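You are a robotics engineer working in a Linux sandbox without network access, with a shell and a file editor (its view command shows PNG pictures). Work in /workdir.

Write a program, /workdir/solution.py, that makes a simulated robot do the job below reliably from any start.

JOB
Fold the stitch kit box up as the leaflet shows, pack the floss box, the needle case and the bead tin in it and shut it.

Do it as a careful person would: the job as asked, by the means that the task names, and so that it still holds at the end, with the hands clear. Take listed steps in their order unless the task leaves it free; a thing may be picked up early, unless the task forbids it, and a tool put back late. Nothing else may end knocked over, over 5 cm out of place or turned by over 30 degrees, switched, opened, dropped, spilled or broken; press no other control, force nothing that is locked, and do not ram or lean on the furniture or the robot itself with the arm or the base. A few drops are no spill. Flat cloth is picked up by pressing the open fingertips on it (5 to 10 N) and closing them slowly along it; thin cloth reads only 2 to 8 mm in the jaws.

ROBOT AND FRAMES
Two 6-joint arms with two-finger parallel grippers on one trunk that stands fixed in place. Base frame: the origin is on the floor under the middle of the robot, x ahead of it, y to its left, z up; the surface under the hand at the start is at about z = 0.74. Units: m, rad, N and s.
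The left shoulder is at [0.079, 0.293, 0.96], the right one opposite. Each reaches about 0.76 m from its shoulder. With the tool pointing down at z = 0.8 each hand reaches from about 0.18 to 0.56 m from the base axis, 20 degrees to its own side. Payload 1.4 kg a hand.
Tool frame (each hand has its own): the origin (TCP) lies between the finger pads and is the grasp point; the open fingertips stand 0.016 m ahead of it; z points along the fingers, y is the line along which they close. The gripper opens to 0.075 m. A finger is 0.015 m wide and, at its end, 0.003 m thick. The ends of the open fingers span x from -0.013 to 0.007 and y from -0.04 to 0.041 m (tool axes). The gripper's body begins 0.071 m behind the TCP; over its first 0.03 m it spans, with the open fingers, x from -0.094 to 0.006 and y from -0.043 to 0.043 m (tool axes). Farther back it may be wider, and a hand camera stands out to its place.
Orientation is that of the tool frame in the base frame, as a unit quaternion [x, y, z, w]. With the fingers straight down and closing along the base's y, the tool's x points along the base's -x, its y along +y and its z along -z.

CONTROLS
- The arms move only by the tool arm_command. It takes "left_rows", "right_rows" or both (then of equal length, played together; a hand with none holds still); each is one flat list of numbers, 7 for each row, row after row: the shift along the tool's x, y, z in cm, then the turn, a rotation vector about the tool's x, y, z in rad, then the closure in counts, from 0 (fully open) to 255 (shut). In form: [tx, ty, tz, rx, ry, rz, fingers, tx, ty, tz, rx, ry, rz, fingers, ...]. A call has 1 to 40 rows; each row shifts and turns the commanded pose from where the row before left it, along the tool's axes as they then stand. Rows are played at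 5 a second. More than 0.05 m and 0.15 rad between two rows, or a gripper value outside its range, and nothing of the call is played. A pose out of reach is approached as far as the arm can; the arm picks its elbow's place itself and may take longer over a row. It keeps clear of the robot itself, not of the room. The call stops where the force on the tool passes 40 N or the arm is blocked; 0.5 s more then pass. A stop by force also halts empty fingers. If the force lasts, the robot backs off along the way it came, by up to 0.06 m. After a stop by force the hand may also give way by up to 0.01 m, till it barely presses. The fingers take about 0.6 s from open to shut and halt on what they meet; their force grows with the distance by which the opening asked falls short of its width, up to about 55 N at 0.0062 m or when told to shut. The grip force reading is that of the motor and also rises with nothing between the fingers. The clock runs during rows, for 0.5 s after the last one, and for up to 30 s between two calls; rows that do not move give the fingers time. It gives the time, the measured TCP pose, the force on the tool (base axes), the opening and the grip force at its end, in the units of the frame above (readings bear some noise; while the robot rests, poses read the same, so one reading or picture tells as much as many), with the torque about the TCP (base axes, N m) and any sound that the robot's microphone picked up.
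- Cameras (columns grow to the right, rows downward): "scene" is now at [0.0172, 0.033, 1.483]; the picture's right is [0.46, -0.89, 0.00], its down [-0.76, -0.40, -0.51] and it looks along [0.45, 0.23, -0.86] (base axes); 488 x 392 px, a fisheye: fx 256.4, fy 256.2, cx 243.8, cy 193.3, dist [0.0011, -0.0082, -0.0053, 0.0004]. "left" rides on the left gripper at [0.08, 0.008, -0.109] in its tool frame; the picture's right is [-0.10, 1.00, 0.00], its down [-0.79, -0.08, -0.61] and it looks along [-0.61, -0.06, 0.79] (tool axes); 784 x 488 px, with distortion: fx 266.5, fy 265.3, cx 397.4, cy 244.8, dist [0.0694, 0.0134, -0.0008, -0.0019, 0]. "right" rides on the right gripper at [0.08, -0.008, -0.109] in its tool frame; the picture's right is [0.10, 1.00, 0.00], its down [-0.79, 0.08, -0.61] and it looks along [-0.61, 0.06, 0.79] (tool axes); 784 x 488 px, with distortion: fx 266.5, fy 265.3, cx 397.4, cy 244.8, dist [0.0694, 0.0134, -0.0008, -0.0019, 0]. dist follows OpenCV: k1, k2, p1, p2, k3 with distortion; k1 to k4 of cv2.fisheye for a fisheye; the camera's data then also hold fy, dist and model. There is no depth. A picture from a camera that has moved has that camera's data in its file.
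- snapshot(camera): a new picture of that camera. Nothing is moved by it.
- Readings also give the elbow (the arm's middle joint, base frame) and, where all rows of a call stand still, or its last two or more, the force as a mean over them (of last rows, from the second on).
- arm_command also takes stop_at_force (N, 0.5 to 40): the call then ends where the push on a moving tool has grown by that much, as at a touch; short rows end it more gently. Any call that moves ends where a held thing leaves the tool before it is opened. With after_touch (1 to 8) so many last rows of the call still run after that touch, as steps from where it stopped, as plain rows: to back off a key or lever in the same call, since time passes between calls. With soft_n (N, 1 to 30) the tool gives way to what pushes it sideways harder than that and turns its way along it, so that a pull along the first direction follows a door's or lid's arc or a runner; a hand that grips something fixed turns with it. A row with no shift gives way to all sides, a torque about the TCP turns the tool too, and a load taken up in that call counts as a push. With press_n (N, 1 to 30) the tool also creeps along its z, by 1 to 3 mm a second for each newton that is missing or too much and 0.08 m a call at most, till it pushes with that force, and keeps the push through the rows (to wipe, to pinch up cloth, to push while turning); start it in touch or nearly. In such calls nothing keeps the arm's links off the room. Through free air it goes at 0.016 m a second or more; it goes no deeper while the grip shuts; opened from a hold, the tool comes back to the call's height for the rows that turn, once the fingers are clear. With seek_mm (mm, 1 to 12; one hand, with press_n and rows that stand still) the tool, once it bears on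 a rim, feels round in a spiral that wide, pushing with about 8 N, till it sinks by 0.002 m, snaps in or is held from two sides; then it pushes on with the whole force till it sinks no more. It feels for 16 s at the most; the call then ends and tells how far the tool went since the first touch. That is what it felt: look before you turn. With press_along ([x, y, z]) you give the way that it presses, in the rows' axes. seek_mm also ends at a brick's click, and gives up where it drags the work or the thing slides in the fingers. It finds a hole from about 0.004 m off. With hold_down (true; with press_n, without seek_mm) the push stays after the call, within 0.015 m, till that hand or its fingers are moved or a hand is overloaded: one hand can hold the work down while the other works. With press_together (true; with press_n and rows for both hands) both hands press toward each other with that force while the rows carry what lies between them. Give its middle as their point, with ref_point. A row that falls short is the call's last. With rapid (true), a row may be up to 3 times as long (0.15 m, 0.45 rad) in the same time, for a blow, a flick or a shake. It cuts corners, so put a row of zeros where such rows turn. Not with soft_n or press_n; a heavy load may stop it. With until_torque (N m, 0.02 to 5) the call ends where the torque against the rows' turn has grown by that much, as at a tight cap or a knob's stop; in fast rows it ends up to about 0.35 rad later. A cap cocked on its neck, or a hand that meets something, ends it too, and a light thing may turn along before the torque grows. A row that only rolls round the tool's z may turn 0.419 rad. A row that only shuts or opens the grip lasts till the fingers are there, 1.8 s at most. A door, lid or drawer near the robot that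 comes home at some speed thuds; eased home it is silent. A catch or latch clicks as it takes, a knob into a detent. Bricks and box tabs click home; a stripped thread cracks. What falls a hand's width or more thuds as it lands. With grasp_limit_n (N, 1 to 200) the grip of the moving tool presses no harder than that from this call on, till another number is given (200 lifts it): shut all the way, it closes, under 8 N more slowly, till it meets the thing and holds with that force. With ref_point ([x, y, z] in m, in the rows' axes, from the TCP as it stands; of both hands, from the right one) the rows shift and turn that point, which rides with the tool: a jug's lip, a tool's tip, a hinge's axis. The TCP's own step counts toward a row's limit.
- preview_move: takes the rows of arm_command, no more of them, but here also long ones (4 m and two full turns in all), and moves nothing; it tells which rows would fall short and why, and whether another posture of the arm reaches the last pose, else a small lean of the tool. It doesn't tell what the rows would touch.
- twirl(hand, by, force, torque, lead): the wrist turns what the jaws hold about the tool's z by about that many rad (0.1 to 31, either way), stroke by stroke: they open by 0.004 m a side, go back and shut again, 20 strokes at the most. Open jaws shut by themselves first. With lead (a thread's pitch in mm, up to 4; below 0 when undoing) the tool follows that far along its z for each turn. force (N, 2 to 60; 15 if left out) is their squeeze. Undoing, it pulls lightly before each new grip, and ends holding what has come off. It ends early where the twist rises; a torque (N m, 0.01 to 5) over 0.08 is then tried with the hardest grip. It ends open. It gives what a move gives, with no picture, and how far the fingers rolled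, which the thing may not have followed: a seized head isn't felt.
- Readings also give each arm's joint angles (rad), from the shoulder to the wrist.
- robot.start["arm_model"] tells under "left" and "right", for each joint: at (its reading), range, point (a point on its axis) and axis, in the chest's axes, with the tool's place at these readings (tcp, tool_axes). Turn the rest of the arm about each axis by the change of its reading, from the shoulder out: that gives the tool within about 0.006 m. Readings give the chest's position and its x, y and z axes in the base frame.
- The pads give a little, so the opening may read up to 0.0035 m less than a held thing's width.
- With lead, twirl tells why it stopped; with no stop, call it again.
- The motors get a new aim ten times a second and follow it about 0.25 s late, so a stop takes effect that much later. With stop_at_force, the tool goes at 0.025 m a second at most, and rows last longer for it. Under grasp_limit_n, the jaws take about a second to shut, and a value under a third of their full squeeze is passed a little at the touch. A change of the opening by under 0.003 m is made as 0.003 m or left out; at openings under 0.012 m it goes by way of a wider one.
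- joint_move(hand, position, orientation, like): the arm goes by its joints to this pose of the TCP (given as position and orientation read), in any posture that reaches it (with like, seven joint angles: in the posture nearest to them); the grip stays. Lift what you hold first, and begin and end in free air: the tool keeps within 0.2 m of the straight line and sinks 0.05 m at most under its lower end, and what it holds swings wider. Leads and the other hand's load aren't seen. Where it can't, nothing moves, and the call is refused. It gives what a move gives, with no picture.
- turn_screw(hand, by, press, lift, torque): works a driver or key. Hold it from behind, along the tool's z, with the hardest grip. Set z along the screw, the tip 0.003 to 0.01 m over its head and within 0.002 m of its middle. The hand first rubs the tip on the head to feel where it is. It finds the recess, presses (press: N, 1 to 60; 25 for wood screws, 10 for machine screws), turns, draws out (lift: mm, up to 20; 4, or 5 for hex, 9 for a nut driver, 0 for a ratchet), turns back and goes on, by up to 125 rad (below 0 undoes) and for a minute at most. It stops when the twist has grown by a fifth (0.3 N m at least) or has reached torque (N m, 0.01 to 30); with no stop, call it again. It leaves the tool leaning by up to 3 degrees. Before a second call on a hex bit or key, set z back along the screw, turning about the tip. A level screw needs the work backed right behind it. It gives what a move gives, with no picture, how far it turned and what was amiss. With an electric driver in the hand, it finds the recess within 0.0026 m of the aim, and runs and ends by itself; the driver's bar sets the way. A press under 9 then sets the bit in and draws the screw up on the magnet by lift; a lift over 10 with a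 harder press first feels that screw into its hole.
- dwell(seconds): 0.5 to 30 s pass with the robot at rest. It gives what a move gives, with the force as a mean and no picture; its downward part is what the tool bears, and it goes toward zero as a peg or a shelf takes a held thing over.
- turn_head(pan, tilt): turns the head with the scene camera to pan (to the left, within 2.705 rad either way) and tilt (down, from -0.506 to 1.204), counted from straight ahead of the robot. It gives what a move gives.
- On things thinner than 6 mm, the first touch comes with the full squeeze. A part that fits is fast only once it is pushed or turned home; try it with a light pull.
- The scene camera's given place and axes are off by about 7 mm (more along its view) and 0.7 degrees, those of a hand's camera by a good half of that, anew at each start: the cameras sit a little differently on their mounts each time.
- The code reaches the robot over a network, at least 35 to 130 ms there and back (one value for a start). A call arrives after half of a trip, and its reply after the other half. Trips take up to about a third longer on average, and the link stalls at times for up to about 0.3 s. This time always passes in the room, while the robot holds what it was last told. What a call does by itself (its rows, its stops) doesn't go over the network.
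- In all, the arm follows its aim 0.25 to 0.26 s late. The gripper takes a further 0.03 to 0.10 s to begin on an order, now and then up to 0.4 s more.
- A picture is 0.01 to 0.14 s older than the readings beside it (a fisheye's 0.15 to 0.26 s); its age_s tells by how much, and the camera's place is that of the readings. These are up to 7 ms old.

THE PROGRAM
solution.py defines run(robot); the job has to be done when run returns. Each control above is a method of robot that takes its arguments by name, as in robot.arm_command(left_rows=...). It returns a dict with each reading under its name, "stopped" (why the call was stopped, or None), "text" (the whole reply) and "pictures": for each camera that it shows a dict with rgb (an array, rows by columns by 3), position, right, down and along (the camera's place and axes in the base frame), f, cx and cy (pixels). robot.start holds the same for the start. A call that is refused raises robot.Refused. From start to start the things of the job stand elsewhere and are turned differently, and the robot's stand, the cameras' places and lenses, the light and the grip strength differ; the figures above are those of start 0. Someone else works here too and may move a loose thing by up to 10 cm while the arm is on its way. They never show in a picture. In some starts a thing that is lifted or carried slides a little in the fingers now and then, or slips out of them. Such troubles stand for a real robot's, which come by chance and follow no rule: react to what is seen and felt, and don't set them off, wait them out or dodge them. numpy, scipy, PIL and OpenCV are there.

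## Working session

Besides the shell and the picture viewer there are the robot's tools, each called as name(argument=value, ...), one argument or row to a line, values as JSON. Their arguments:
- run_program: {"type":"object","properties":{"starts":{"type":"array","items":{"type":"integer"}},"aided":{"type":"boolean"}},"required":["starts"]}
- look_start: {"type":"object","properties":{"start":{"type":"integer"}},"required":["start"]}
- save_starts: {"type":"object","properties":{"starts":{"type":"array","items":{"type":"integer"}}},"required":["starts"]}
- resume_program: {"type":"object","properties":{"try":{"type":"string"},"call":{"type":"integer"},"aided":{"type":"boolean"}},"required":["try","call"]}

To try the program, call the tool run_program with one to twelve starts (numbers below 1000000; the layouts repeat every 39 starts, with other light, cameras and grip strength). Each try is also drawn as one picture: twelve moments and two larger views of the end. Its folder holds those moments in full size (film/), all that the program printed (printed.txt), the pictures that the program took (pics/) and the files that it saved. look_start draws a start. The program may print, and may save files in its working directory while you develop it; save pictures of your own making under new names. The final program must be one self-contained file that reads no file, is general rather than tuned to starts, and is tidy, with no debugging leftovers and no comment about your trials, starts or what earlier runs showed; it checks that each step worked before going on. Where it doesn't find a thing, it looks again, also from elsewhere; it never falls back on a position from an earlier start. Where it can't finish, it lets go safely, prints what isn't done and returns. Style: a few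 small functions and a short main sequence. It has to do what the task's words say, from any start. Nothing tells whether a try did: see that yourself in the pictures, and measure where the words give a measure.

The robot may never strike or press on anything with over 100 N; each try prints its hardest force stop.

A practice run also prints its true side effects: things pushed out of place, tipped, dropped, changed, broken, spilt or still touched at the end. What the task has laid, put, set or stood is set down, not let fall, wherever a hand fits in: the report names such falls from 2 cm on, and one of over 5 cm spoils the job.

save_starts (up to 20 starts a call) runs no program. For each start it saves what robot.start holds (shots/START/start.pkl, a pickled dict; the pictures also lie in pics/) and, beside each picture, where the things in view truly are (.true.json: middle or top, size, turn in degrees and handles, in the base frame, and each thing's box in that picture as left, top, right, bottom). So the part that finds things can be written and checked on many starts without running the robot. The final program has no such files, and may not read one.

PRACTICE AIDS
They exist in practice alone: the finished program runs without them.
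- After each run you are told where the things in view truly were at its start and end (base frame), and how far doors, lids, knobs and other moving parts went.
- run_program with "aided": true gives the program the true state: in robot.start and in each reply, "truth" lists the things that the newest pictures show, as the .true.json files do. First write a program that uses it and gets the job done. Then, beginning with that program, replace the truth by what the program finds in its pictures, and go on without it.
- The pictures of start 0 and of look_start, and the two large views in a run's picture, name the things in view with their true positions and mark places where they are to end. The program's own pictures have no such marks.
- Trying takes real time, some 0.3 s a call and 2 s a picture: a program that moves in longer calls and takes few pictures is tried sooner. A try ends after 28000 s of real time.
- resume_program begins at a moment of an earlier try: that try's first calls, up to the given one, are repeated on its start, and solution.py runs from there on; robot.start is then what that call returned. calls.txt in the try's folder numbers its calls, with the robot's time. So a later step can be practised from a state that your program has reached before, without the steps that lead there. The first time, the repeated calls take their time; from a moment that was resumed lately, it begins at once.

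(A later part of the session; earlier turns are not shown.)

```bash
cd /workdir; python3 -c "
import cv2,numpy as np
ims=[cv2.imread(f'shots/{i}/pics/000_scene.png') for i in [21,25,28,29,24,32,36,23,34,12,15,22]]
rows=[np.hstack(ims[i*4:i*4+4]) for i in range(3)]
cv2.imwrite('my/scenes.png',np.vstack(rows))
"; python3 - <<'E'
import json
for i in [21,2]:
    T={}
    for c in ['scene','left','right']:
        for t in json.load(open(f'/workdir/shots/{i}/pics/000_{c}.true.json'))['things']:
            T[t['name']]=t
    for k,t in T.items():
        t.pop('box',None); print(t)
    print()
E
```

```text
{'name': 'stitch kit box', 'centre': [0.363, 0.151, 0.741], 'size': [0.173, 0.143, 0.003], 'yaw': 161.0, 'tilt': 0, 'foot_top_z': [0.74, 0.743]}
{'name': 'floss box', 'centre': [0.555, -0.205, 0.75], 'size': [0.075, 0.042, 0.02], 'yaw': 1.0, 'tilt': 0, 'foot_top_z': [0.74, 0.76]}
{'name': 'stitch kit box inside', 'top': [0.363, 0.15, 0.743], 'size': [0.146, 0.106], 'yaw': 161.0}
{'name': 'needle case', 'centre': [0.439, -0.165, 0.748], 'size': [0.06, 0.032, 0.017], 'yaw': 149.0, 'tilt': 0, 'foot_top_z': [0.74, 0.757]}
{'name': 'bead tin', 'centre': [0.285, -0.236, 0.749], 'size': [0.044, 0.044, 0.018], 'yaw': -87.0, 'tilt': 0, 'foot_top_z': [0.74, 0.758]}
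{'name': 'stitch kit box lid flap', 'centre': [0.273, -0.106, 0.741], 'handles': [[0.269, -0.117, 0.741]], 'moves': 'turns', 'axis': [-0.94, 0.33, 0.0], 'pivot': [0.279, -0.087, 0.741], 'now': 0.0, 'shut_open': [90.0, 0.0]}
{'name': 'stitch kit box back wall', 'centre': [0.332, 0.061, 0.741], 'moves': 'turns', 'axis': [-0.94, 0.33, 0.0], 'pivot': [0.34, 0.084, 0.741], 'now': -0.0, 'shut_open': [90.0, 0.0]}
{'name': 'stitch kit box right back ear', 'centre': [0.228, 0.098, 0.741], 'handles': [[0.225, 0.077, 0.741]], 'moves': 'turns', 'axis': [-0.94, 0.33, 0.0], 'pivot': [0.236, 0.124, 0.741], 'now': 0.0, 'shut_open': [90.0, 0.0]}
{'name': 'stitch kit box right lid wing', 'centre': [0.206, 0.006, 0.741], 'handles': [[0.189, 0.0, 0.741]], 'moves': 'turns', 'axis': [0.33, 0.94, 0.0], 'pivot': [0.224, 0.003, 0.741], 'now': 0.0, 'shut_open': [90.0, 0.0]}
{'name': 'stitch kit box lid', 'centre': [0.301, -0.024, 0.741], 'moves': 'turns', 'axis': [-0.94, 0.33, 0.0], 'pivot': [0.324, 0.038, 0.741], 'now': 0.0, 'shut_open': [90.0, 0.0]}
{'name': 'stitch kit box left lid wing', 'centre': [0.395, -0.061, 0.741], 'handles': [[0.404, -0.076, 0.741]], 'moves': 'turns', 'axis': [-0.33, -0.94, 0.0], 'pivot': [0.379, -0.052, 0.741], 'now': 0.0, 'shut_open': [90.0, 0.0]}
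{'name': 'stitch kit box right side', 'centre': [0.259, 0.188, 0.741], 'moves': 'turns', 'axis': [0.33, 0.94, 0.0], 'pivot': [0.282, 0.18, 0.741], 'now': 0.0, 'shut_open': [90.0, 0.0]}
{'name': 'stitch kit box left back ear', 'centre': [0.436, 0.025, 0.741], 'handles': [[0.42, 0.009, 0.741]], 'moves': 'turns', 'axis': [-0.94, 0.33, 0.0], 'pivot': [0.446, 0.05, 0.741], 'now': 0.0, 'shut_open': [90.0, 0.0]}
{'name': 'stitch kit box left side', 'centre': [0.468, 0.114, 0.741], 'moves': 'turns', 'axis': [-0.33, -0.94, 0.0], 'pivot': [0.445, 0.122, 0.741], 'now': 0.0, 'shut_open': [90.0, 0.0]}
{'name': 'stitch kit box front wall', 'centre': [0.395, 0.242, 0.741], 'moves': 'turns', 'axis': [0.94, -0.33, 0.0], 'pivot': [0.387, 0.219, 0.741], 'now': -0.0, 'shut_open': [90.0, 0.0]}
{'name': 'stitch kit box right front ear', 'centre': [0.292, 0.28, 0.741], 'handles': [[0.303, 0.3, 0.741]], 'moves': 'turns', 'axis': [0.94, -0.33, 0.0], 'pivot': [0.281, 0.252, 0.741], 'now': -0.0, 'shut_open': [90.0, 0.0]}

{'name': 'stitch kit box', 'centre': [0.344, 0.082, 0.741], 'size': [0.173, 0.143, 0.003], 'yaw': 1.0, 'tilt': 0, 'foot_top_z': [0.74, 0.743]}
{'name': 'floss box', 'centre': [0.55, -0.066, 0.75], 'size': [0.075, 0.042, 0.02], 'yaw': 106.0, 'tilt': 0, 'foot_top_z': [0.74, 0.76]}
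{'name': 'stitch kit box inside', 'top': [0.344, 0.084, 0.743], 'size': [0.146, 0.106], 'yaw': 1.0}
{'name': 'needle case', 'centre': [0.501, -0.22, 0.748], 'size': [0.06, 0.032, 0.017], 'yaw': -105.0, 'tilt': 0, 'foot_top_z': [0.74, 0.757]}
{'name': 'bead tin', 'centre': [0.312, -0.303, 0.749], 'size': [0.044, 0.044, 0.018], 'yaw': 79.0, 'tilt': 0, 'foot_top_z': [0.74, 0.758]}
{'name': 'stitch kit box inner wall', 'centre': [0.346, -0.068, 0.741], 'handles': [[0.346, -0.083, 0.741]], 'moves': 'turns', 'axis': [-1.0, -0.01, 0.0], 'pivot': [0.346, -0.044, 0.741], 'now': 0.0, 'shut_open': [90.0, 0.0]}
{'name': 'stitch kit box wall top', 'centre': [0.346, -0.041, 0.741], 'moves': 'turns', 'axis': [-1.0, -0.01, 0.0], 'pivot': [0.346, -0.037, 0.741], 'now': -0.0, 'shut_open': [90.0, 0.0]}
{'name': 'stitch kit box left side', 'centre': [0.233, 0.081, 0.741], 'moves': 'turns', 'axis': [-0.01, 1.0, 0.0], 'pivot': [0.257, 0.081, 0.741], 'now': -0.0, 'shut_open': [90.0, 0.0]}
{'name': 'stitch kit box front wall', 'centre': [0.345, -0.014, 0.741], 'moves': 'turns', 'axis': [-1.0, -0.01, 0.0], 'pivot': [0.345, 0.011, 0.741], 'now': -0.0, 'shut_open': [90.0, 0.0]}
{'name': 'stitch kit box left back ear', 'centre': [0.232, 0.176, 0.741], 'handles': [[0.241, 0.196, 0.741]], 'moves': 'turns', 'axis': [1.0, 0.01, 0.0], 'pivot': [0.232, 0.149, 0.741], 'now': 0.0, 'shut_open': [90.0, 0.0]}
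{'name': 'stitch kit box left front ear', 'centre': [0.235, -0.017, 0.741], 'handles': [[0.245, -0.039, 0.741]], 'moves': 'turns', 'axis': [-1.0, -0.01, 0.0], 'pivot': [0.234, 0.012, 0.741], 'now': -0.0, 'shut_open': [90.0, 0.0]}
{'name': 'stitch kit box back wall', 'centre': [0.343, 0.178, 0.741], 'moves': 'turns', 'axis': [1.0, 0.01, 0.0], 'pivot': [0.343, 0.154, 0.741], 'now': -0.0, 'shut_open': [90.0, 0.0]}
{'name': 'stitch kit box right front ear', 'centre': [0.456, -0.014, 0.741], 'handles': [[0.452, -0.037, 0.741]], 'moves': 'turns', 'axis': [-1.0, -0.01, 0.0], 'pivot': [0.456, 0.016, 0.741], 'now': -0.0, 'shut_open': [90.0, 0.0]}
{'name': 'stitch kit box left lid wing', 'centre': [0.241, 0.27, 0.741], 'handles': [[0.227, 0.281, 0.741]], 'moves': 'turns', 'axis': [-0.01, 1.0, 0.0], 'pivot': [0.259, 0.267, 0.741], 'now': 0.0, 'shut_open': [90.0, 0.0]}
{'name': 'stitch kit box right side', 'centre': [0.455, 0.084, 0.741], 'moves': 'turns', 'axis': [0.01, -1.0, 0.0], 'pivot': [0.43, 0.083, 0.741], 'now': 0.0, 'shut_open': [90.0, 0.0]}
{'name': 'stitch kit box lid', 'centre': [0.341, 0.268, 0.741], 'moves': 'turns', 'axis': [1.0, 0.01, 0.0], 'pivot': [0.342, 0.202, 0.741], 'now': -0.0, 'shut_open': [90.0, 0.0]}
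```

View /workdir/my/scenes.png

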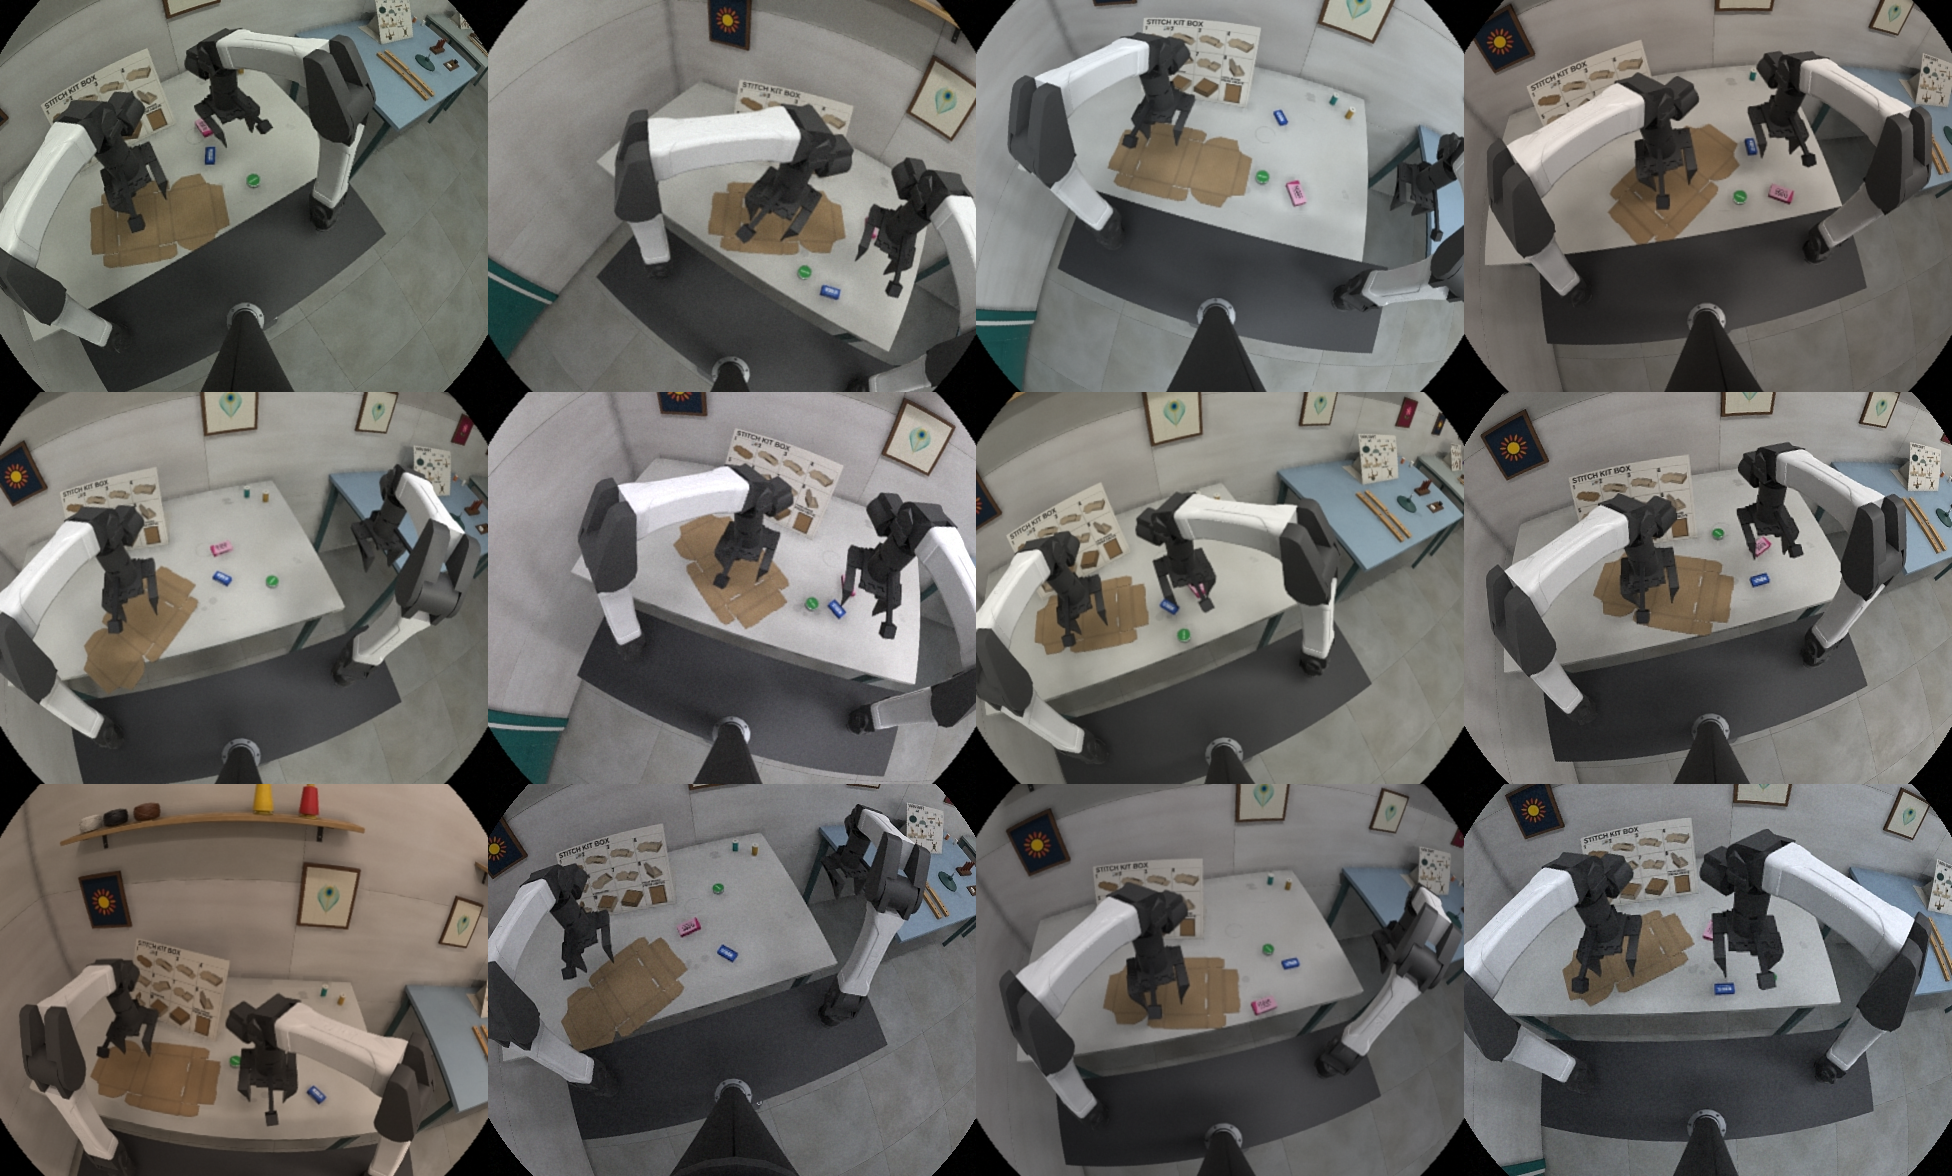

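```bash
cd /workdir; cat > my/lib0.py <<'E'
import numpy as np, cv2
from scipy.spatial.transform import Rotation as Rot
def tool_R(zdir, ydir):
    z=np.array(zdir,float); z/=np.linalg.norm(z)
    y=np.array(ydir,float); y-=z*(y@z); y/=np.linalg.norm(y)
    return np.column_stack([np.cross(y,z),y,z])
def pose(r,h): return np.array(r[h+'_position'],float), Rot.from_quat(r[h+'_orientation']).as_matrix()
def rows_to(p0,R0,p1,R1,g,step=0.03,turn=0.12,n=None):
    rv=Rot.from_matrix(R0.T@R1).as_rotvec()
    n=n or int(max(1,np.ceil(np.linalg.norm(p1-p0)/step),np.ceil(np.linalg.norm(rv)/turn)))
    out=[];R=R0
    for i in range(n):
        out+=list(R.T@(p1-p0)/n*100)+list(rv/n)+[g]
        R=R@Rot.from_rotvec(rv/n).as_matrix()
    return [float(x) for x in out]
E
cat my/lib0.py > solution.py; cat >> solution.py <<'E'
def run(robot):
    r=robot.start
    p,R=pose(r,'left')
    for tgt,zd in [([0.50,0.27,0.93],[0.8,0,-0.6]),([0.58,0.30,0.90],[0.85,0,-0.5]),([0.58,0.18,0.90],[0.85,0,-0.5]),([0.58,0.18,0.82],[0.85,0,-0.5]),([0.58,0.30,0.82],[0.85,0,-0.5])]:
        p1=np.array(tgt);R1=tool_R(zd,[0,1,0])
        r=robot.arm_command(left_rows=rows_to(p,R,p1,R1,0))
        print(r['text']); print(list(r['pictures']))
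        p,R=p1,R1
        r=robot.snapshot(camera='left')
    r=robot.snapshot(camera='scene')
    print(r['text'])
E
```

```text
(no output)
```

run_program(
  starts=[0],
)

```text
start 0: the program ran to its end; ended at 9 s after 11 calls; force stops 0; side effects: none; picture: runs/003_start0/film.png
truly, at the start (base frame, m): stitch kit box middle [0.4, 0.207, 0.741], turned 4.0 degrees; floss box middle [0.424, -0.243, 0.75], turned 23.0 degrees; stitch kit box inside top [0.4, 0.209, 0.743], turned 4.0 degrees; needle case middle [0.5, -0.041, 0.748], turned -158.0 degrees; bead tin middle [0.31, -0.041, 0.749], turned 11.0 degrees; stitch kit box left side middle [0.289, 0.2, 0.741], turned to 0.0 degrees (shut 90.0, open 0.0); stitch kit box front wall middle [0.406, 0.112, 0.741], turned to -0.0 degrees (shut 90.0, open 0.0); stitch kit box left front ear middle [0.296, 0.103, 0.741], turned to -0.0 degrees (shut 90.0, open 0.0); stitch kit box wall top middle [0.408, 0.085, 0.741], turned to -0.0 degrees (shut 90.0, open 0.0); stitch kit box inner wall middle [0.41, 0.058, 0.741], turned to 0.0 degrees (shut 90.0, open 0.0); stitch kit box back wall middle [0.393, 0.303, 0.741], turned to -0.0 degrees (shut 90.0, open 0.0); stitch kit box left back ear middle [0.283, 0.295, 0.741], turned to 0.0 degrees (shut 90.0, open 0.0); stitch kit box right side middle [0.51, 0.215, 0.741], turned to 0.0 degrees (shut 90.0, open 0.0); stitch kit box right front ear middle [0.517, 0.118, 0.741], turned to -0.0 degrees (shut 90.0, open 0.0); stitch kit box right back ear middle [0.503, 0.31, 0.741], turned to 0.0 degrees (shut 90.0, open 0.0); stitch kit box lid middle [0.387, 0.393, 0.741], turned to 0.0 degrees (shut 90.0, open 0.0)
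truly, at the end (base frame, m): stitch kit box middle [0.4, 0.207, 0.741], turned 4.0 degrees; floss box middle [0.424, -0.243, 0.75], turned 23.0 degrees; stitch kit box inside top [0.4, 0.209, 0.743], turned 4.0 degrees; needle case middle [0.5, -0.041, 0.748], turned -158.0 degrees; bead tin middle [0.31, -0.041, 0.749], turned 11.0 degrees; stitch kit box right back ear middle [0.503, 0.31, 0.741], turned to 0.0 degrees (shut 90.0, open 0.0); stitch kit box right side middle [0.51, 0.215, 0.741], turned to 0.0 degrees (shut 90.0, open 0.0); leaflet middle [0.727, 0.243, 0.873], turned -89.0 degrees; stitch kit box right lid wing middle [0.487, 0.403, 0.741], turned to 0.0 degrees (shut 90.0, open 0.0); stitch kit box back wall middle [0.393, 0.303, 0.741], turned to -0.0 degrees (shut 90.0, open 0.0); stitch kit box right front ear middle [0.517, 0.118, 0.741], turned to -0.0 degrees (shut 90.0, open 0.0); stitch kit box lid middle [0.387, 0.393, 0.741], turned to 0.0 degrees (shut 90.0, open 0.0); stitch kit box front wall middle [0.406, 0.112, 0.741], turned to -0.0 degrees (shut 90.0, open 0.0); stitch kit box lid flap middle [0.381, 0.479, 0.741], turned to 0.0 degrees (shut 90.0, open 0.0); stitch kit box wall top middle [0.408, 0.085, 0.741], turned to -0.0 degrees (shut 90.0, open 0.0); stitch kit box inner wall middle [0.41, 0.058, 0.741], turned to 0.0 degrees (shut 90.0, open 0.0)
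truly, parts that move: stitch kit box left side turns from 90 (shut) to 0 (open) degrees: 0 at the start, 0 to 0 on the way, 0 at the end; stitch kit box front wall turns from 90 (shut) to 0 (open) degrees: -0 at the start, -0 to -0 on the way, -0 at the end; stitch kit box left front ear turns from 90 (shut) to 0 (open) degrees: -0 at the start, -0 to -0 on the way, -0 at the end; stitch kit box wall top turns from 90 (shut) to 0 (open) degrees: -0 at the start, -0 to -0 on the way, -0 at the end; stitch kit box inner wall turns from 90 (shut) to 0 (open) degrees: 0 at the start, 0 to 0 on the way, 0 at the end; stitch kit box back wall turns from 90 (shut) to 0 (open) degrees: -0 at the start, -0 to -0 on the way, -0 at the end; stitch kit box left back ear turns from 90 (shut) to 0 (open) degrees: 0 at the start, 0 to 0 on the way, 0 at the end; stitch kit box right side turns from 90 (shut) to 0 (open) degrees: 0 at the start, 0 to 0 on the way, 0 at the end
, 0.1808, 0.9005]
left_orientation: [-0.001, 0.867, -0.001, 0.498]
left_ft_force: [-6.9, 2.9, -0.5]
left_wrist_torque: [0.02, -0.09, -0.09]
left_grip_width: 0.0749
left_gripper_force: 0.1
left_joint angles: [0.291, 0.464, 0.0, 1.913, -0.258, 1.822, 0.152]
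left_elbow: [0.192, 0.2601, 1.1958]
right_position: [0.26, -0.0803, 1.0148]
right_orientation: [-0.001, 1.0, 0.003, -0.002]
right_ft_force: [0.0, -0.1, 0.4]
right_wrist_torque: [-0.02, 0.0, 0.02]
right_grip_width: 0.0749
right_gripper_force: 0.1
right_joint angles: [0.73, 0.225, 0.0, 1.438, 1.478, 1.564, 0.728]
right_elbow: [0.119, -0.2481, 1.217]
left joints allow a turn about the tool's z of: [2.269, -1.92]
chest position: [-0.0001, 0.0001, 0.9601]
chest axes: [[1.0, 0.0, 0.0], [0.0, 1.0, 0.0], [0.0, 0.0, 1.0]]
head pan, tilt: [0.482, 1.038]
[]
time_s: 6.9
left_position: [0.5797, 0.1799, 0.8245]
left_orientation: [0.0, 0.867, 0.0, 0.498]
left_ft_force: [1.4, -1.3, 2.7]
left_wrist_torque: [0.04, 0.12, 0.01]
left_grip_width: 0.0749
left_gripper_force: 0.1
left_joint angles: [0.293, 0.656, 0.0, 1.977, -0.517, 1.822, 0.152]
left_elbow: [0.233, 0.248, 1.1689]
right_position: [0.2598, -0.0802, 1.0148]
right_orientation: [-0.001, 1.0, 0.003, -0.002]
right_ft_force: [0.2, 0.1, -0.1]
right_wrist_torque: [0.01, 0.01, 0.04]
right_grip_width: 0.0749
right_gripper_force: 0.0
right_joint angles: [0.73, 0.225, 0.0, 1.438, 1.478, 1.564, 0.728]
right_elbow: [0.1189, -0.2469, 1.2169]
left joints allow a turn about the tool's z of: [2.269, -1.92]
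chest position: [-0.0001, 0.0001, 0.9601]
chest axes: [[1.0, 0.0, 0.0], [0.0, 1.0, 0.0], [0.0, 0.0, 1.0]]
head pan, tilt: [0.482, 1.038]
[]
time_s: 8.5
left_position: [0.5796, 0.2989, 0.8184]
left_orientation: [-0.003, 0.869, 0.001, 0.495]
left_ft_force: [-0.9, -1.1, -1.2]
left_wrist_torque: [-0.05, -0.08, 0.04]
left_grip_width: 0.0749
left_gripper_force: 0.1
left_joint angles: [0.003, 0.628, 0.0, 2.063, -0.585, 1.578, 0.005]
left_elbow: [0.2351, 0.2988, 1.174]
right_position: [0.2599, -0.0802, 1.0148]
right_orientation: [-0.001, 1.0, 0.003, -0.002]
right_ft_force: [0.6, -0.2, 0.2]
right_wrist_torque: [-0.02, 0.03, 0.0]
right_grip_width: 0.0749
right_gripper_force: 0.0
right_joint angles: [0.73, 0.225, 0.0, 1.438, 1.478, 1.564, 0.728]
right_elbow: [0.1189, -0.2469, 1.2169]
left joints allow a turn about the tool's z of: [2.094, -2.094]
chest position: [-0.0001, 0.0001, 0.9601]
chest axes: [[1.0, 0.0, 0.0], [0.0, 1.0, 0.0], [0.0, 0.0, 1.0]]
head pan, tilt: [0.482, 1.038]
[]
taken
```

```bash
cd /workdir; ls -R runs/003_start0; cat runs/003_start0/calls.txt; head -60 runs/003_start0/printed.txt
```

```text
runs/003_start0:
calls.txt
film
film.png
pics
printed.txt
solution.py

runs/003_start0/film:
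00_0s.png
01_0s.png
02_5s.png
03_5s.png
04_5s.png
05_5s.png
06_9s.png
07_9s.png
08_9s.png
09_9s.png
10_9s.png
11_9s.png

runs/003_start0/pics:
000_left.json
000_left.png
000_right.json
000_right.png
000_scene.json
000_scene.png
002_left.json
002_left.png
004_left.json
004_left.png
007_left.json
007_left.png
009_left.json
009_left.png
011_left.json
011_left.png
012_scene.json
012_scene.png
1 2.2 s arm_command
2 2.4 s snapshot
3 3.9 s arm_command
4 4.0 s snapshot
5 5.5 s arm_command
6 5.6 s snapshot
7 6.9 s arm_command
8 7.0 s snapshot
9 8.5 s arm_command
10 8.7 s snapshot
11 8.9 s snapshot
time_s: 2.2
left_position: [0.5009, 0.268, 0.933]
left_orientation: [-0.002, 0.893, -0.003, 0.45]
left_ft_force: [3.6, -1.6, 2.7]
left_wrist_torque: [0.05, 0.04, 0.06]
left_grip_width: 0.0749
left_gripper_force: 0.0
left_joint angles: [0.093, 0.11, 0.0, 2.157, -0.056, 1.642, 0.061]
left_elbow: [0.1093, 0.295, 1.222]
right_position: [0.2599, -0.0802, 1.0148]
right_orientation: [-0.001, 1.0, 0.003, -0.002]
right_ft_force: [0.2, -0.8, -0.1]
right_wrist_torque: [-0.03, 0.02, -0.03]
right_grip_width: 0.0749
right_gripper_force: 0.1
right_joint angles: [0.73, 0.225, 0.0, 1.438, 1.478, 1.564, 0.728]
right_elbow: [0.119, -0.2471, 1.2168]
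left joints allow a turn about the tool's z of: [2.094, -1.92]
chest position: [-0.0001, 0.0001, 0.9601]
chest axes: [[1.0, 0.0, 0.0], [0.0, 1.0, 0.0], [0.0, 0.0, 1.0]]
head pan, tilt: [0.482, 1.038]
[]
time_s: 3.9
left_position: [0.5761, 0.2994, 0.8981]
left_orientation: [-0.004, 0.87, 0.001, 0.494]
left_ft_force: [-8.0, -0.9, 1.0]
left_wrist_torque: [0.03, 0.11, 0.04]
left_grip_width: 0.0749
left_gripper_force: 0.1
left_joint angles: [0.003, 0.408, 0.0, 2.009, -0.309, 1.578, 0.007]
left_elbow: [0.1851, 0.3, 1.2021]
right_position: [0.2599, -0.0802, 1.0148]
right_orientation: [-0.001, 1.0, 0.003, -0.002]
right_ft_force: [-0.6, -1.0, -0.5]
right_wrist_torque: [-0.02, 0.0, -0.01]
right_grip_width: 0.0749
right_gripper_force: 0.1
right_joint angles: [0.73, 0.225, 0.0, 1.438, 1.478, 1.564, 0.728]
right_elbow: [0.119, -0.2471, 1.2168]
left joints allow a turn about the tool's z of: [2.094, -2.094]
chest position: [-0.0001, 0.0001, 0.9601]
chest axes: [[1.0, 0.0, 0.0], [0.0, 1.0, 0.0], [0.0, 0.0, 1.0]]
head pan, tilt: [0.482, 1.038]
[]
time_s: 5.5
left_position: [0.5783, 0.1808, 0.9005]
left_orientation: [-0.001, 0.867, -0.001, 0.498]
left_ft_force: [-6.9, 2.9, -0.5]
left_wrist_torque: [0.02, -0.09, -0.09]
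left_grip_width: 0.0749
left_gripper_force: 0.1
left_joint angles: [0.291, 0.464, 0.0, 1.913, -0.258, 1.822, 0.152]
left_elbow: [0.192, 0.2601, 1.1958]
right_position: [0.26, -0.0803, 1.0148]
right_orientation: [-0.001, 1.0, 0.003, -0.002]
right_ft_force: [0.0, -0.1, 0.4]
right_wrist_torque: [-0.02, 0.0, 0.02]
right_grip_width: 0.0749
right_gripper_force: 0.1
right_joint angles: [0.73, 0.225, 0.0, 1.438, 1.478, 1.564, 0.728]
```

View /workdir/runs/003_start0/film.png

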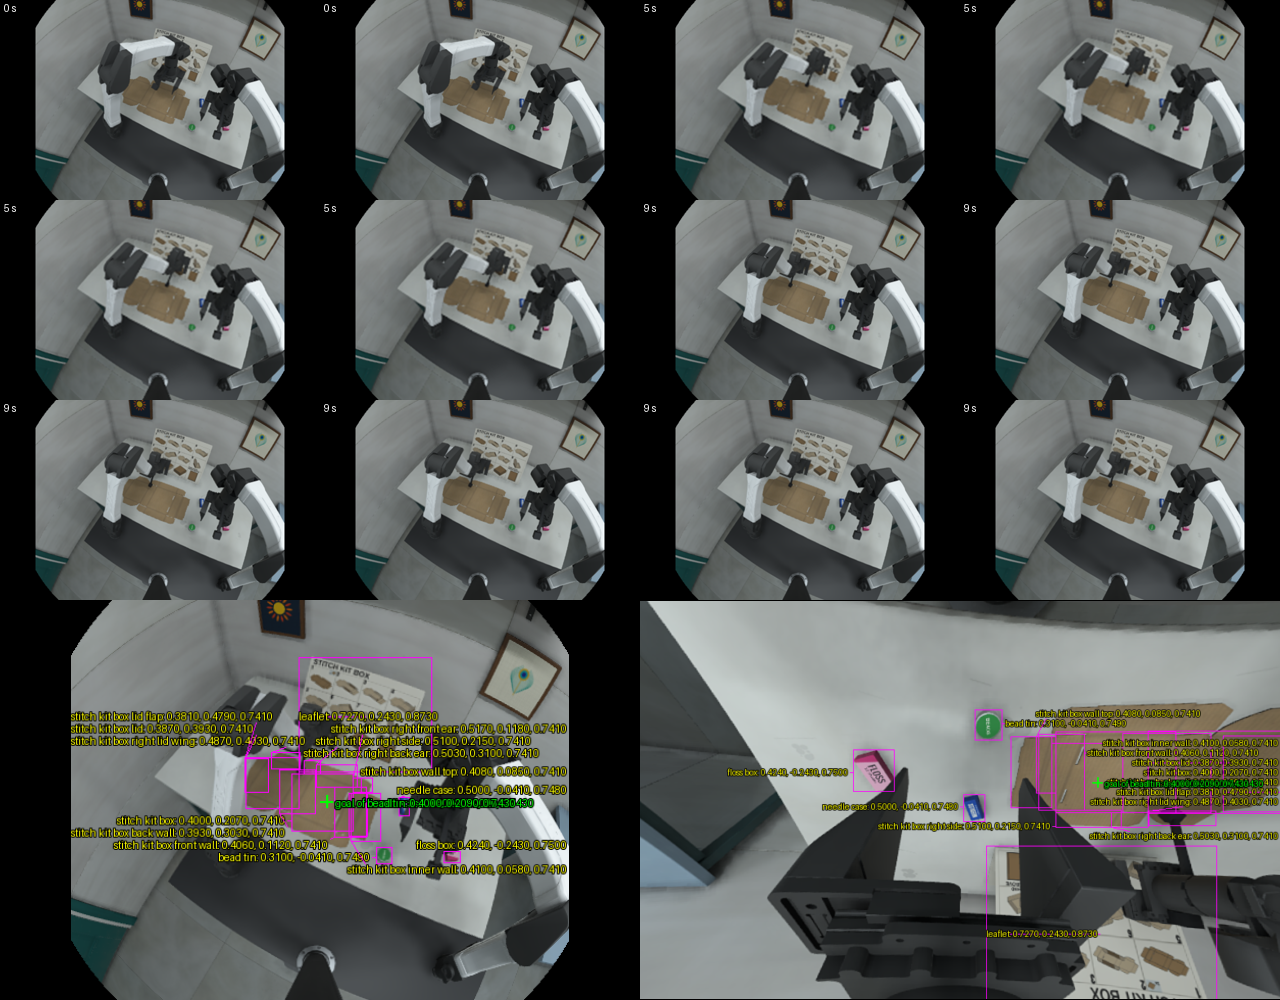

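```bash
cd /workdir; python3 -c "
import cv2,numpy as np
ims=[cv2.rotate(cv2.imread(f'runs/003_start0/pics/{i:03d}_left.png'),cv2.ROTATE_180) for i in [2,4,7,9,11]]
ims.append(np.zeros_like(ims[0]))
cv2.imwrite('my/a.png',np.vstack([np.hstack(ims[i*2:i*2+2]) for i in range(3)]))
"
```

```text
(no output)
```

View /workdir/my/a.png

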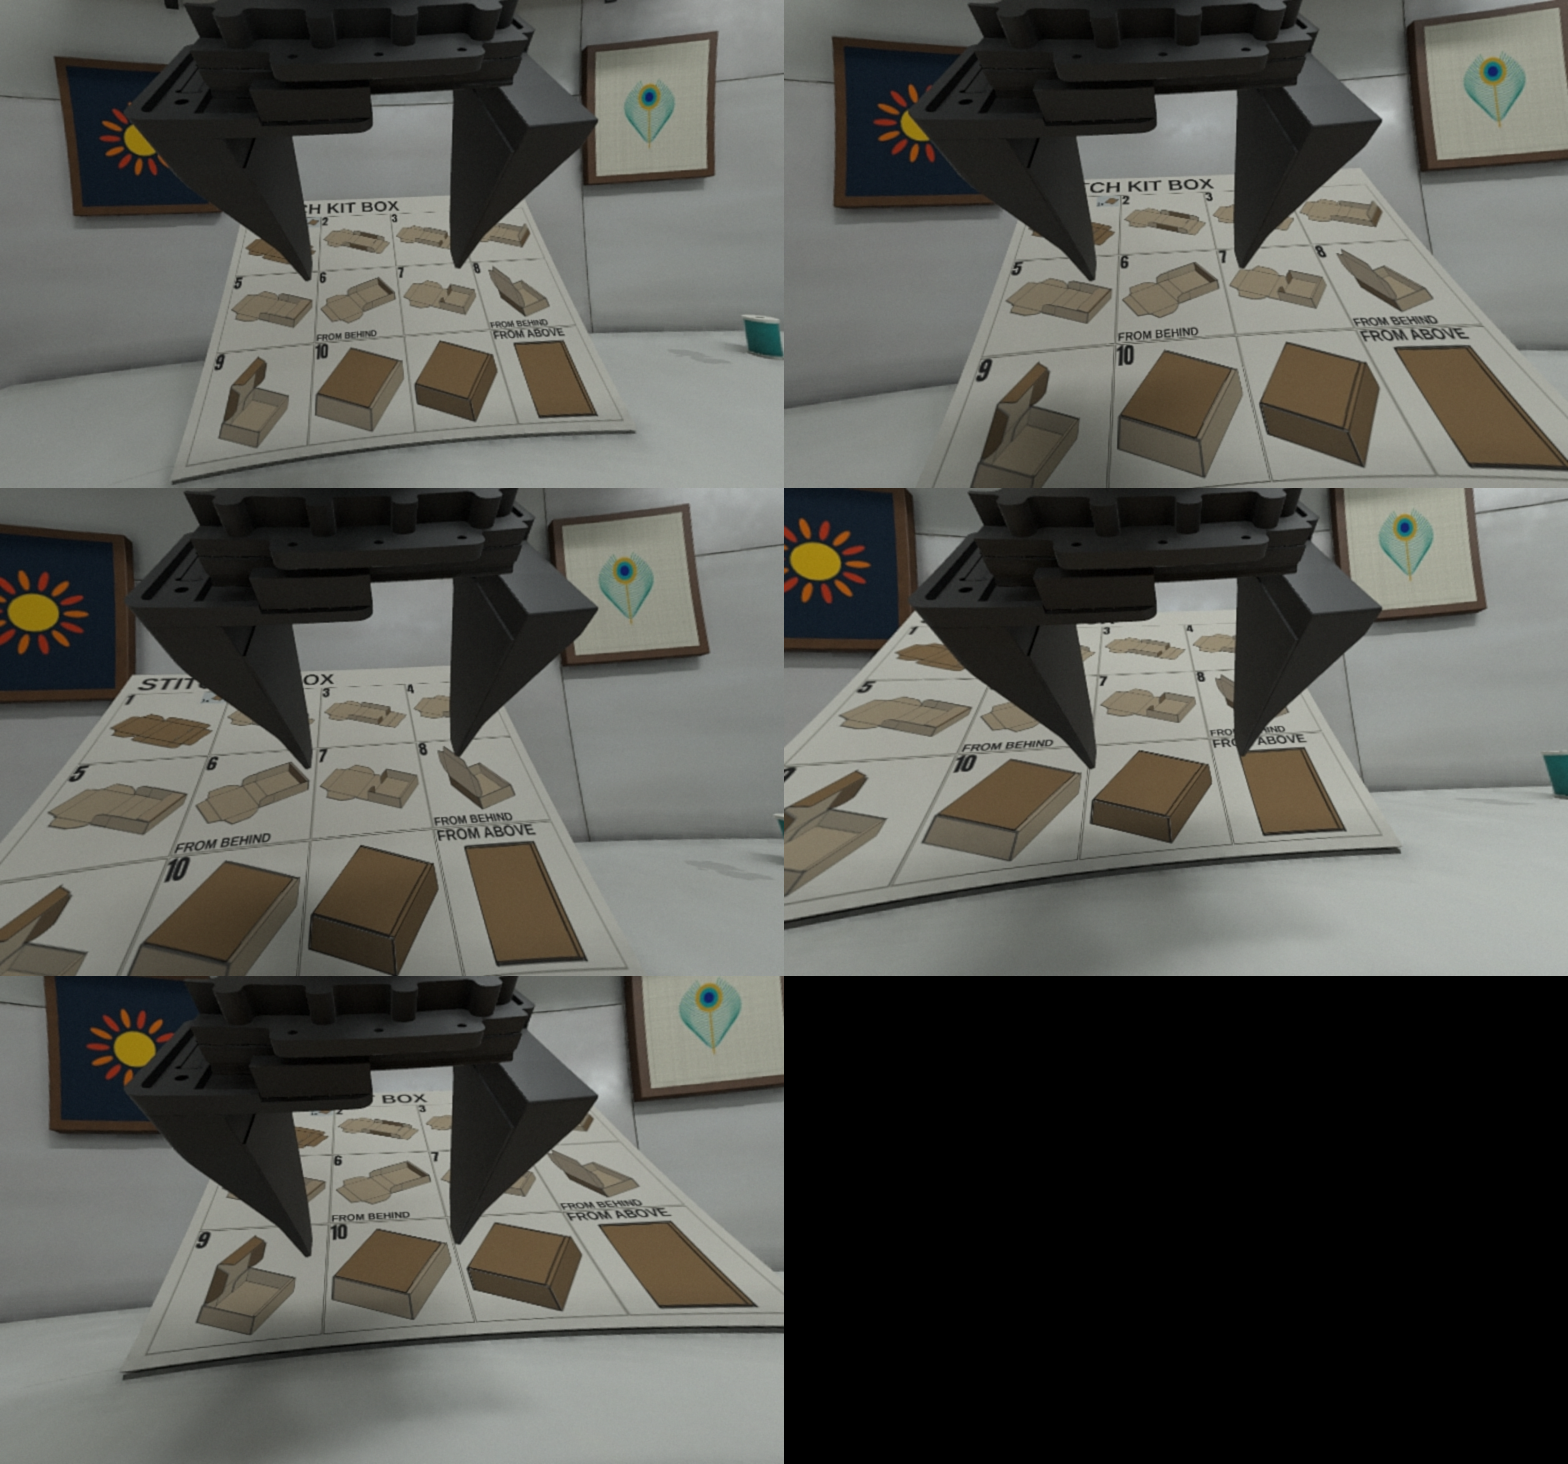

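```bash
cd /workdir; cat my/lib0.py > solution.py; cat >> solution.py <<'E'
def run(robot):
    r=robot.start
    p,R=pose(r,'left')
    T=[([0.6,0.3,1.03],0)]+[([0.69,y,1.02],1) for y in (0.36,0.28,0.2,0.12)]+[([0.675,y,0.95],1) for y in (0.12,0.2,0.28,0.36)]+[([0.65,y,0.87],1) for y in (0.36,0.28,0.2,0.12)]
    for tgt,s in T:
        p1=np.array(tgt);R1=tool_R([0.8,0,-0.6],[0,1,0])
        r=robot.arm_command(left_rows=rows_to(p,R,p1,R1,0))
        print(r['left_position'],r['stopped'])
        p,R=p1,R1
        if s: r=robot.snapshot(camera='left')
E
```

```text
(no output)
```

run_program(
  starts=[0],
)

```text
start 0: the program ran to its end; ended at 20 s after 25 calls; force stops 0; side effects: none; picture: runs/004_start0/film.png
truly, at the start (base frame, m): stitch kit box middle [0.4, 0.207, 0.741], turned 4.0 degrees; floss box middle [0.424, -0.243, 0.75], turned 23.0 degrees; stitch kit box inside top [0.4, 0.209, 0.743], turned 4.0 degrees; needle case middle [0.5, -0.041, 0.748], turned -158.0 degrees; bead tin middle [0.31, -0.041, 0.749], turned 11.0 degrees; stitch kit box left side middle [0.289, 0.2, 0.741], turned to 0.0 degrees (shut 90.0, open 0.0); stitch kit box front wall middle [0.406, 0.112, 0.741], turned to -0.0 degrees (shut 90.0, open 0.0); stitch kit box left front ear middle [0.296, 0.103, 0.741], turned to -0.0 degrees (shut 90.0, open 0.0); stitch kit box wall top middle [0.408, 0.085, 0.741], turned to -0.0 degrees (shut 90.0, open 0.0); stitch kit box inner wall middle [0.41, 0.058, 0.741], turned to 0.0 degrees (shut 90.0, open 0.0); stitch kit box back wall middle [0.393, 0.303, 0.741], turned to -0.0 degrees (shut 90.0, open 0.0); stitch kit box left back ear middle [0.283, 0.295, 0.741], turned to 0.0 degrees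 (shut 90.0, open 0.0); stitch kit box right side middle [0.51, 0.215, 0.741], turned to 0.0 degrees (shut 90.0, open 0.0); stitch kit box right front ear middle [0.517, 0.118, 0.741], turned to -0.0 degrees (shut 90.0, open 0.0); stitch kit box right back ear middle [0.503, 0.31, 0.741], turned to 0.0 degrees (shut 90.0, open 0.0); stitch kit box lid middle [0.387, 0.393, 0.741], turned to 0.0 degrees (shut 90.0, open 0.0)
truly, at the end (base frame, m): stitch kit box middle [0.4, 0.207, 0.741], turned 4.0 degrees; floss box middle [0.424, -0.243, 0.75], turned 23.0 degrees; stitch kit box inside top [0.4, 0.209, 0.743], turned 4.0 degrees; needle case middle [0.5, -0.041, 0.748], turned -158.0 degrees; bead tin middle [0.31, -0.041, 0.749], turned 11.0 degrees; leaflet middle [0.727, 0.243, 0.873], turned -89.0 degrees; stitch kit box right front ear middle [0.517, 0.118, 0.741], turned to -0.0 degrees (shut 90.0, open 0.0); stitch kit box right side middle [0.51, 0.215, 0.741], turned to 0.0 degrees (shut 90.0, open 0.0); stitch kit box right back ear middle [0.503, 0.31, 0.741], turned to 0.0 degrees (shut 90.0, open 0.0); stitch kit box front wall middle [0.406, 0.112, 0.741], turned to -0.0 degrees (shut 90.0, open 0.0); stitch kit box wall top middle [0.408, 0.085, 0.741], turned to -0.0 degrees (shut 90.0, open 0.0); stitch kit box inner wall middle [0.41, 0.058, 0.741], turned to 0.0 degrees (shut 90.0, open 0.0); stitch kit box right lid wing middle [0.487, 0.403, 0.741], turned to 0.0 degrees (shut 90.0, open 0.0); stitch kit box back wall middle [0.393, 0.303, 0.741], turned to -0.0 degrees (shut 90.0, open 0.0); stitch kit box left front ear middle [0.296, 0.103, 0.741], turned to -0.0 degrees (shut 90.0, open 0.0); stitch kit box lid middle [0.387, 0.393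, 0.741], turned to 0.0 degrees (shut 90.0, open 0.0)
truly, parts that move: stitch kit box left side turns from 90 (shut) to 0 (open) degrees: 0 at the start, 0 to 0 on the way, 0 at the end; stitch kit box front wall turns from 90 (shut) to 0 (open) degrees: -0 at the start, -0 to -0 on the way, -0 at the end; stitch kit box left front ear turns from 90 (shut) to 0 (open) degrees: -0 at the start, -0 to -0 on the way, -0 at the end; stitch kit box wall top turns from 90 (shut) to 0 (open) degrees: -0 at the start, -0 to -0 on the way, -0 at the end; stitch kit box inner wall turns from 90 (shut) to 0 (open) degrees: 0 at the start, 0 to 0 on the way, 0 at the end; stitch kit box back wall turns from 90 (shut) to 0 (open) degrees: -0 at the start, -0 to -0 on the way, -0 at the end; stitch kit box left back ear turns from 90 (shut) to 0 (open) degrees: 0 at the start, 0 to 0 on the way, 0 at the end; stitch kit box right side turns from 90 (shut) to 0 (open) degrees: 0 at the start, 0 to 0 on the way, 0 at the end
[0.5979, 0.2993, 1.0282] None
[0.6884, 0.3589, 1.02] None
[0.6887, 0.2817, 1.0118] None
[0.6885, 0.2019, 1.022] None
[0.6869, 0.1738, 1.0227] None
[0.6735, 0.175, 0.9436] None
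[0.6733, 0.2524, 0.9432] None
[0.6727, 0.3317, 0.9448] None
[0.6738, 0.4136, 0.9499] None
[0.6476, 0.4132, 0.8643] None
[0.6469, 0.3342, 0.8657] None
[0.6468, 0.2551, 0.8664] None
[0.6498, 0.1726, 0.8691] None
```

```bash
cd /workdir; ls runs/004_start0/pics | grep png; python3 -c "
import cv2,numpy as np,glob
fs=sorted(glob.glob('runs/004_start0/pics/*_left.png'))[1:]
ims=[cv2.rotate(cv2.imread(f),cv2.ROTATE_180)[200:] for f in fs]
cv2.imwrite('my/a.png',np.vstack([np.hstack(ims[i*2:i*2+2]) for i in range(6)]))
"
```

```text
000_left.png
000_right.png
000_scene.png
003_left.png
006_left.png
008_left.png
010_left.png
012_left.png
015_left.png
017_left.png
019_left.png
021_left.png
024_left.png
026_left.png
028_left.png
```

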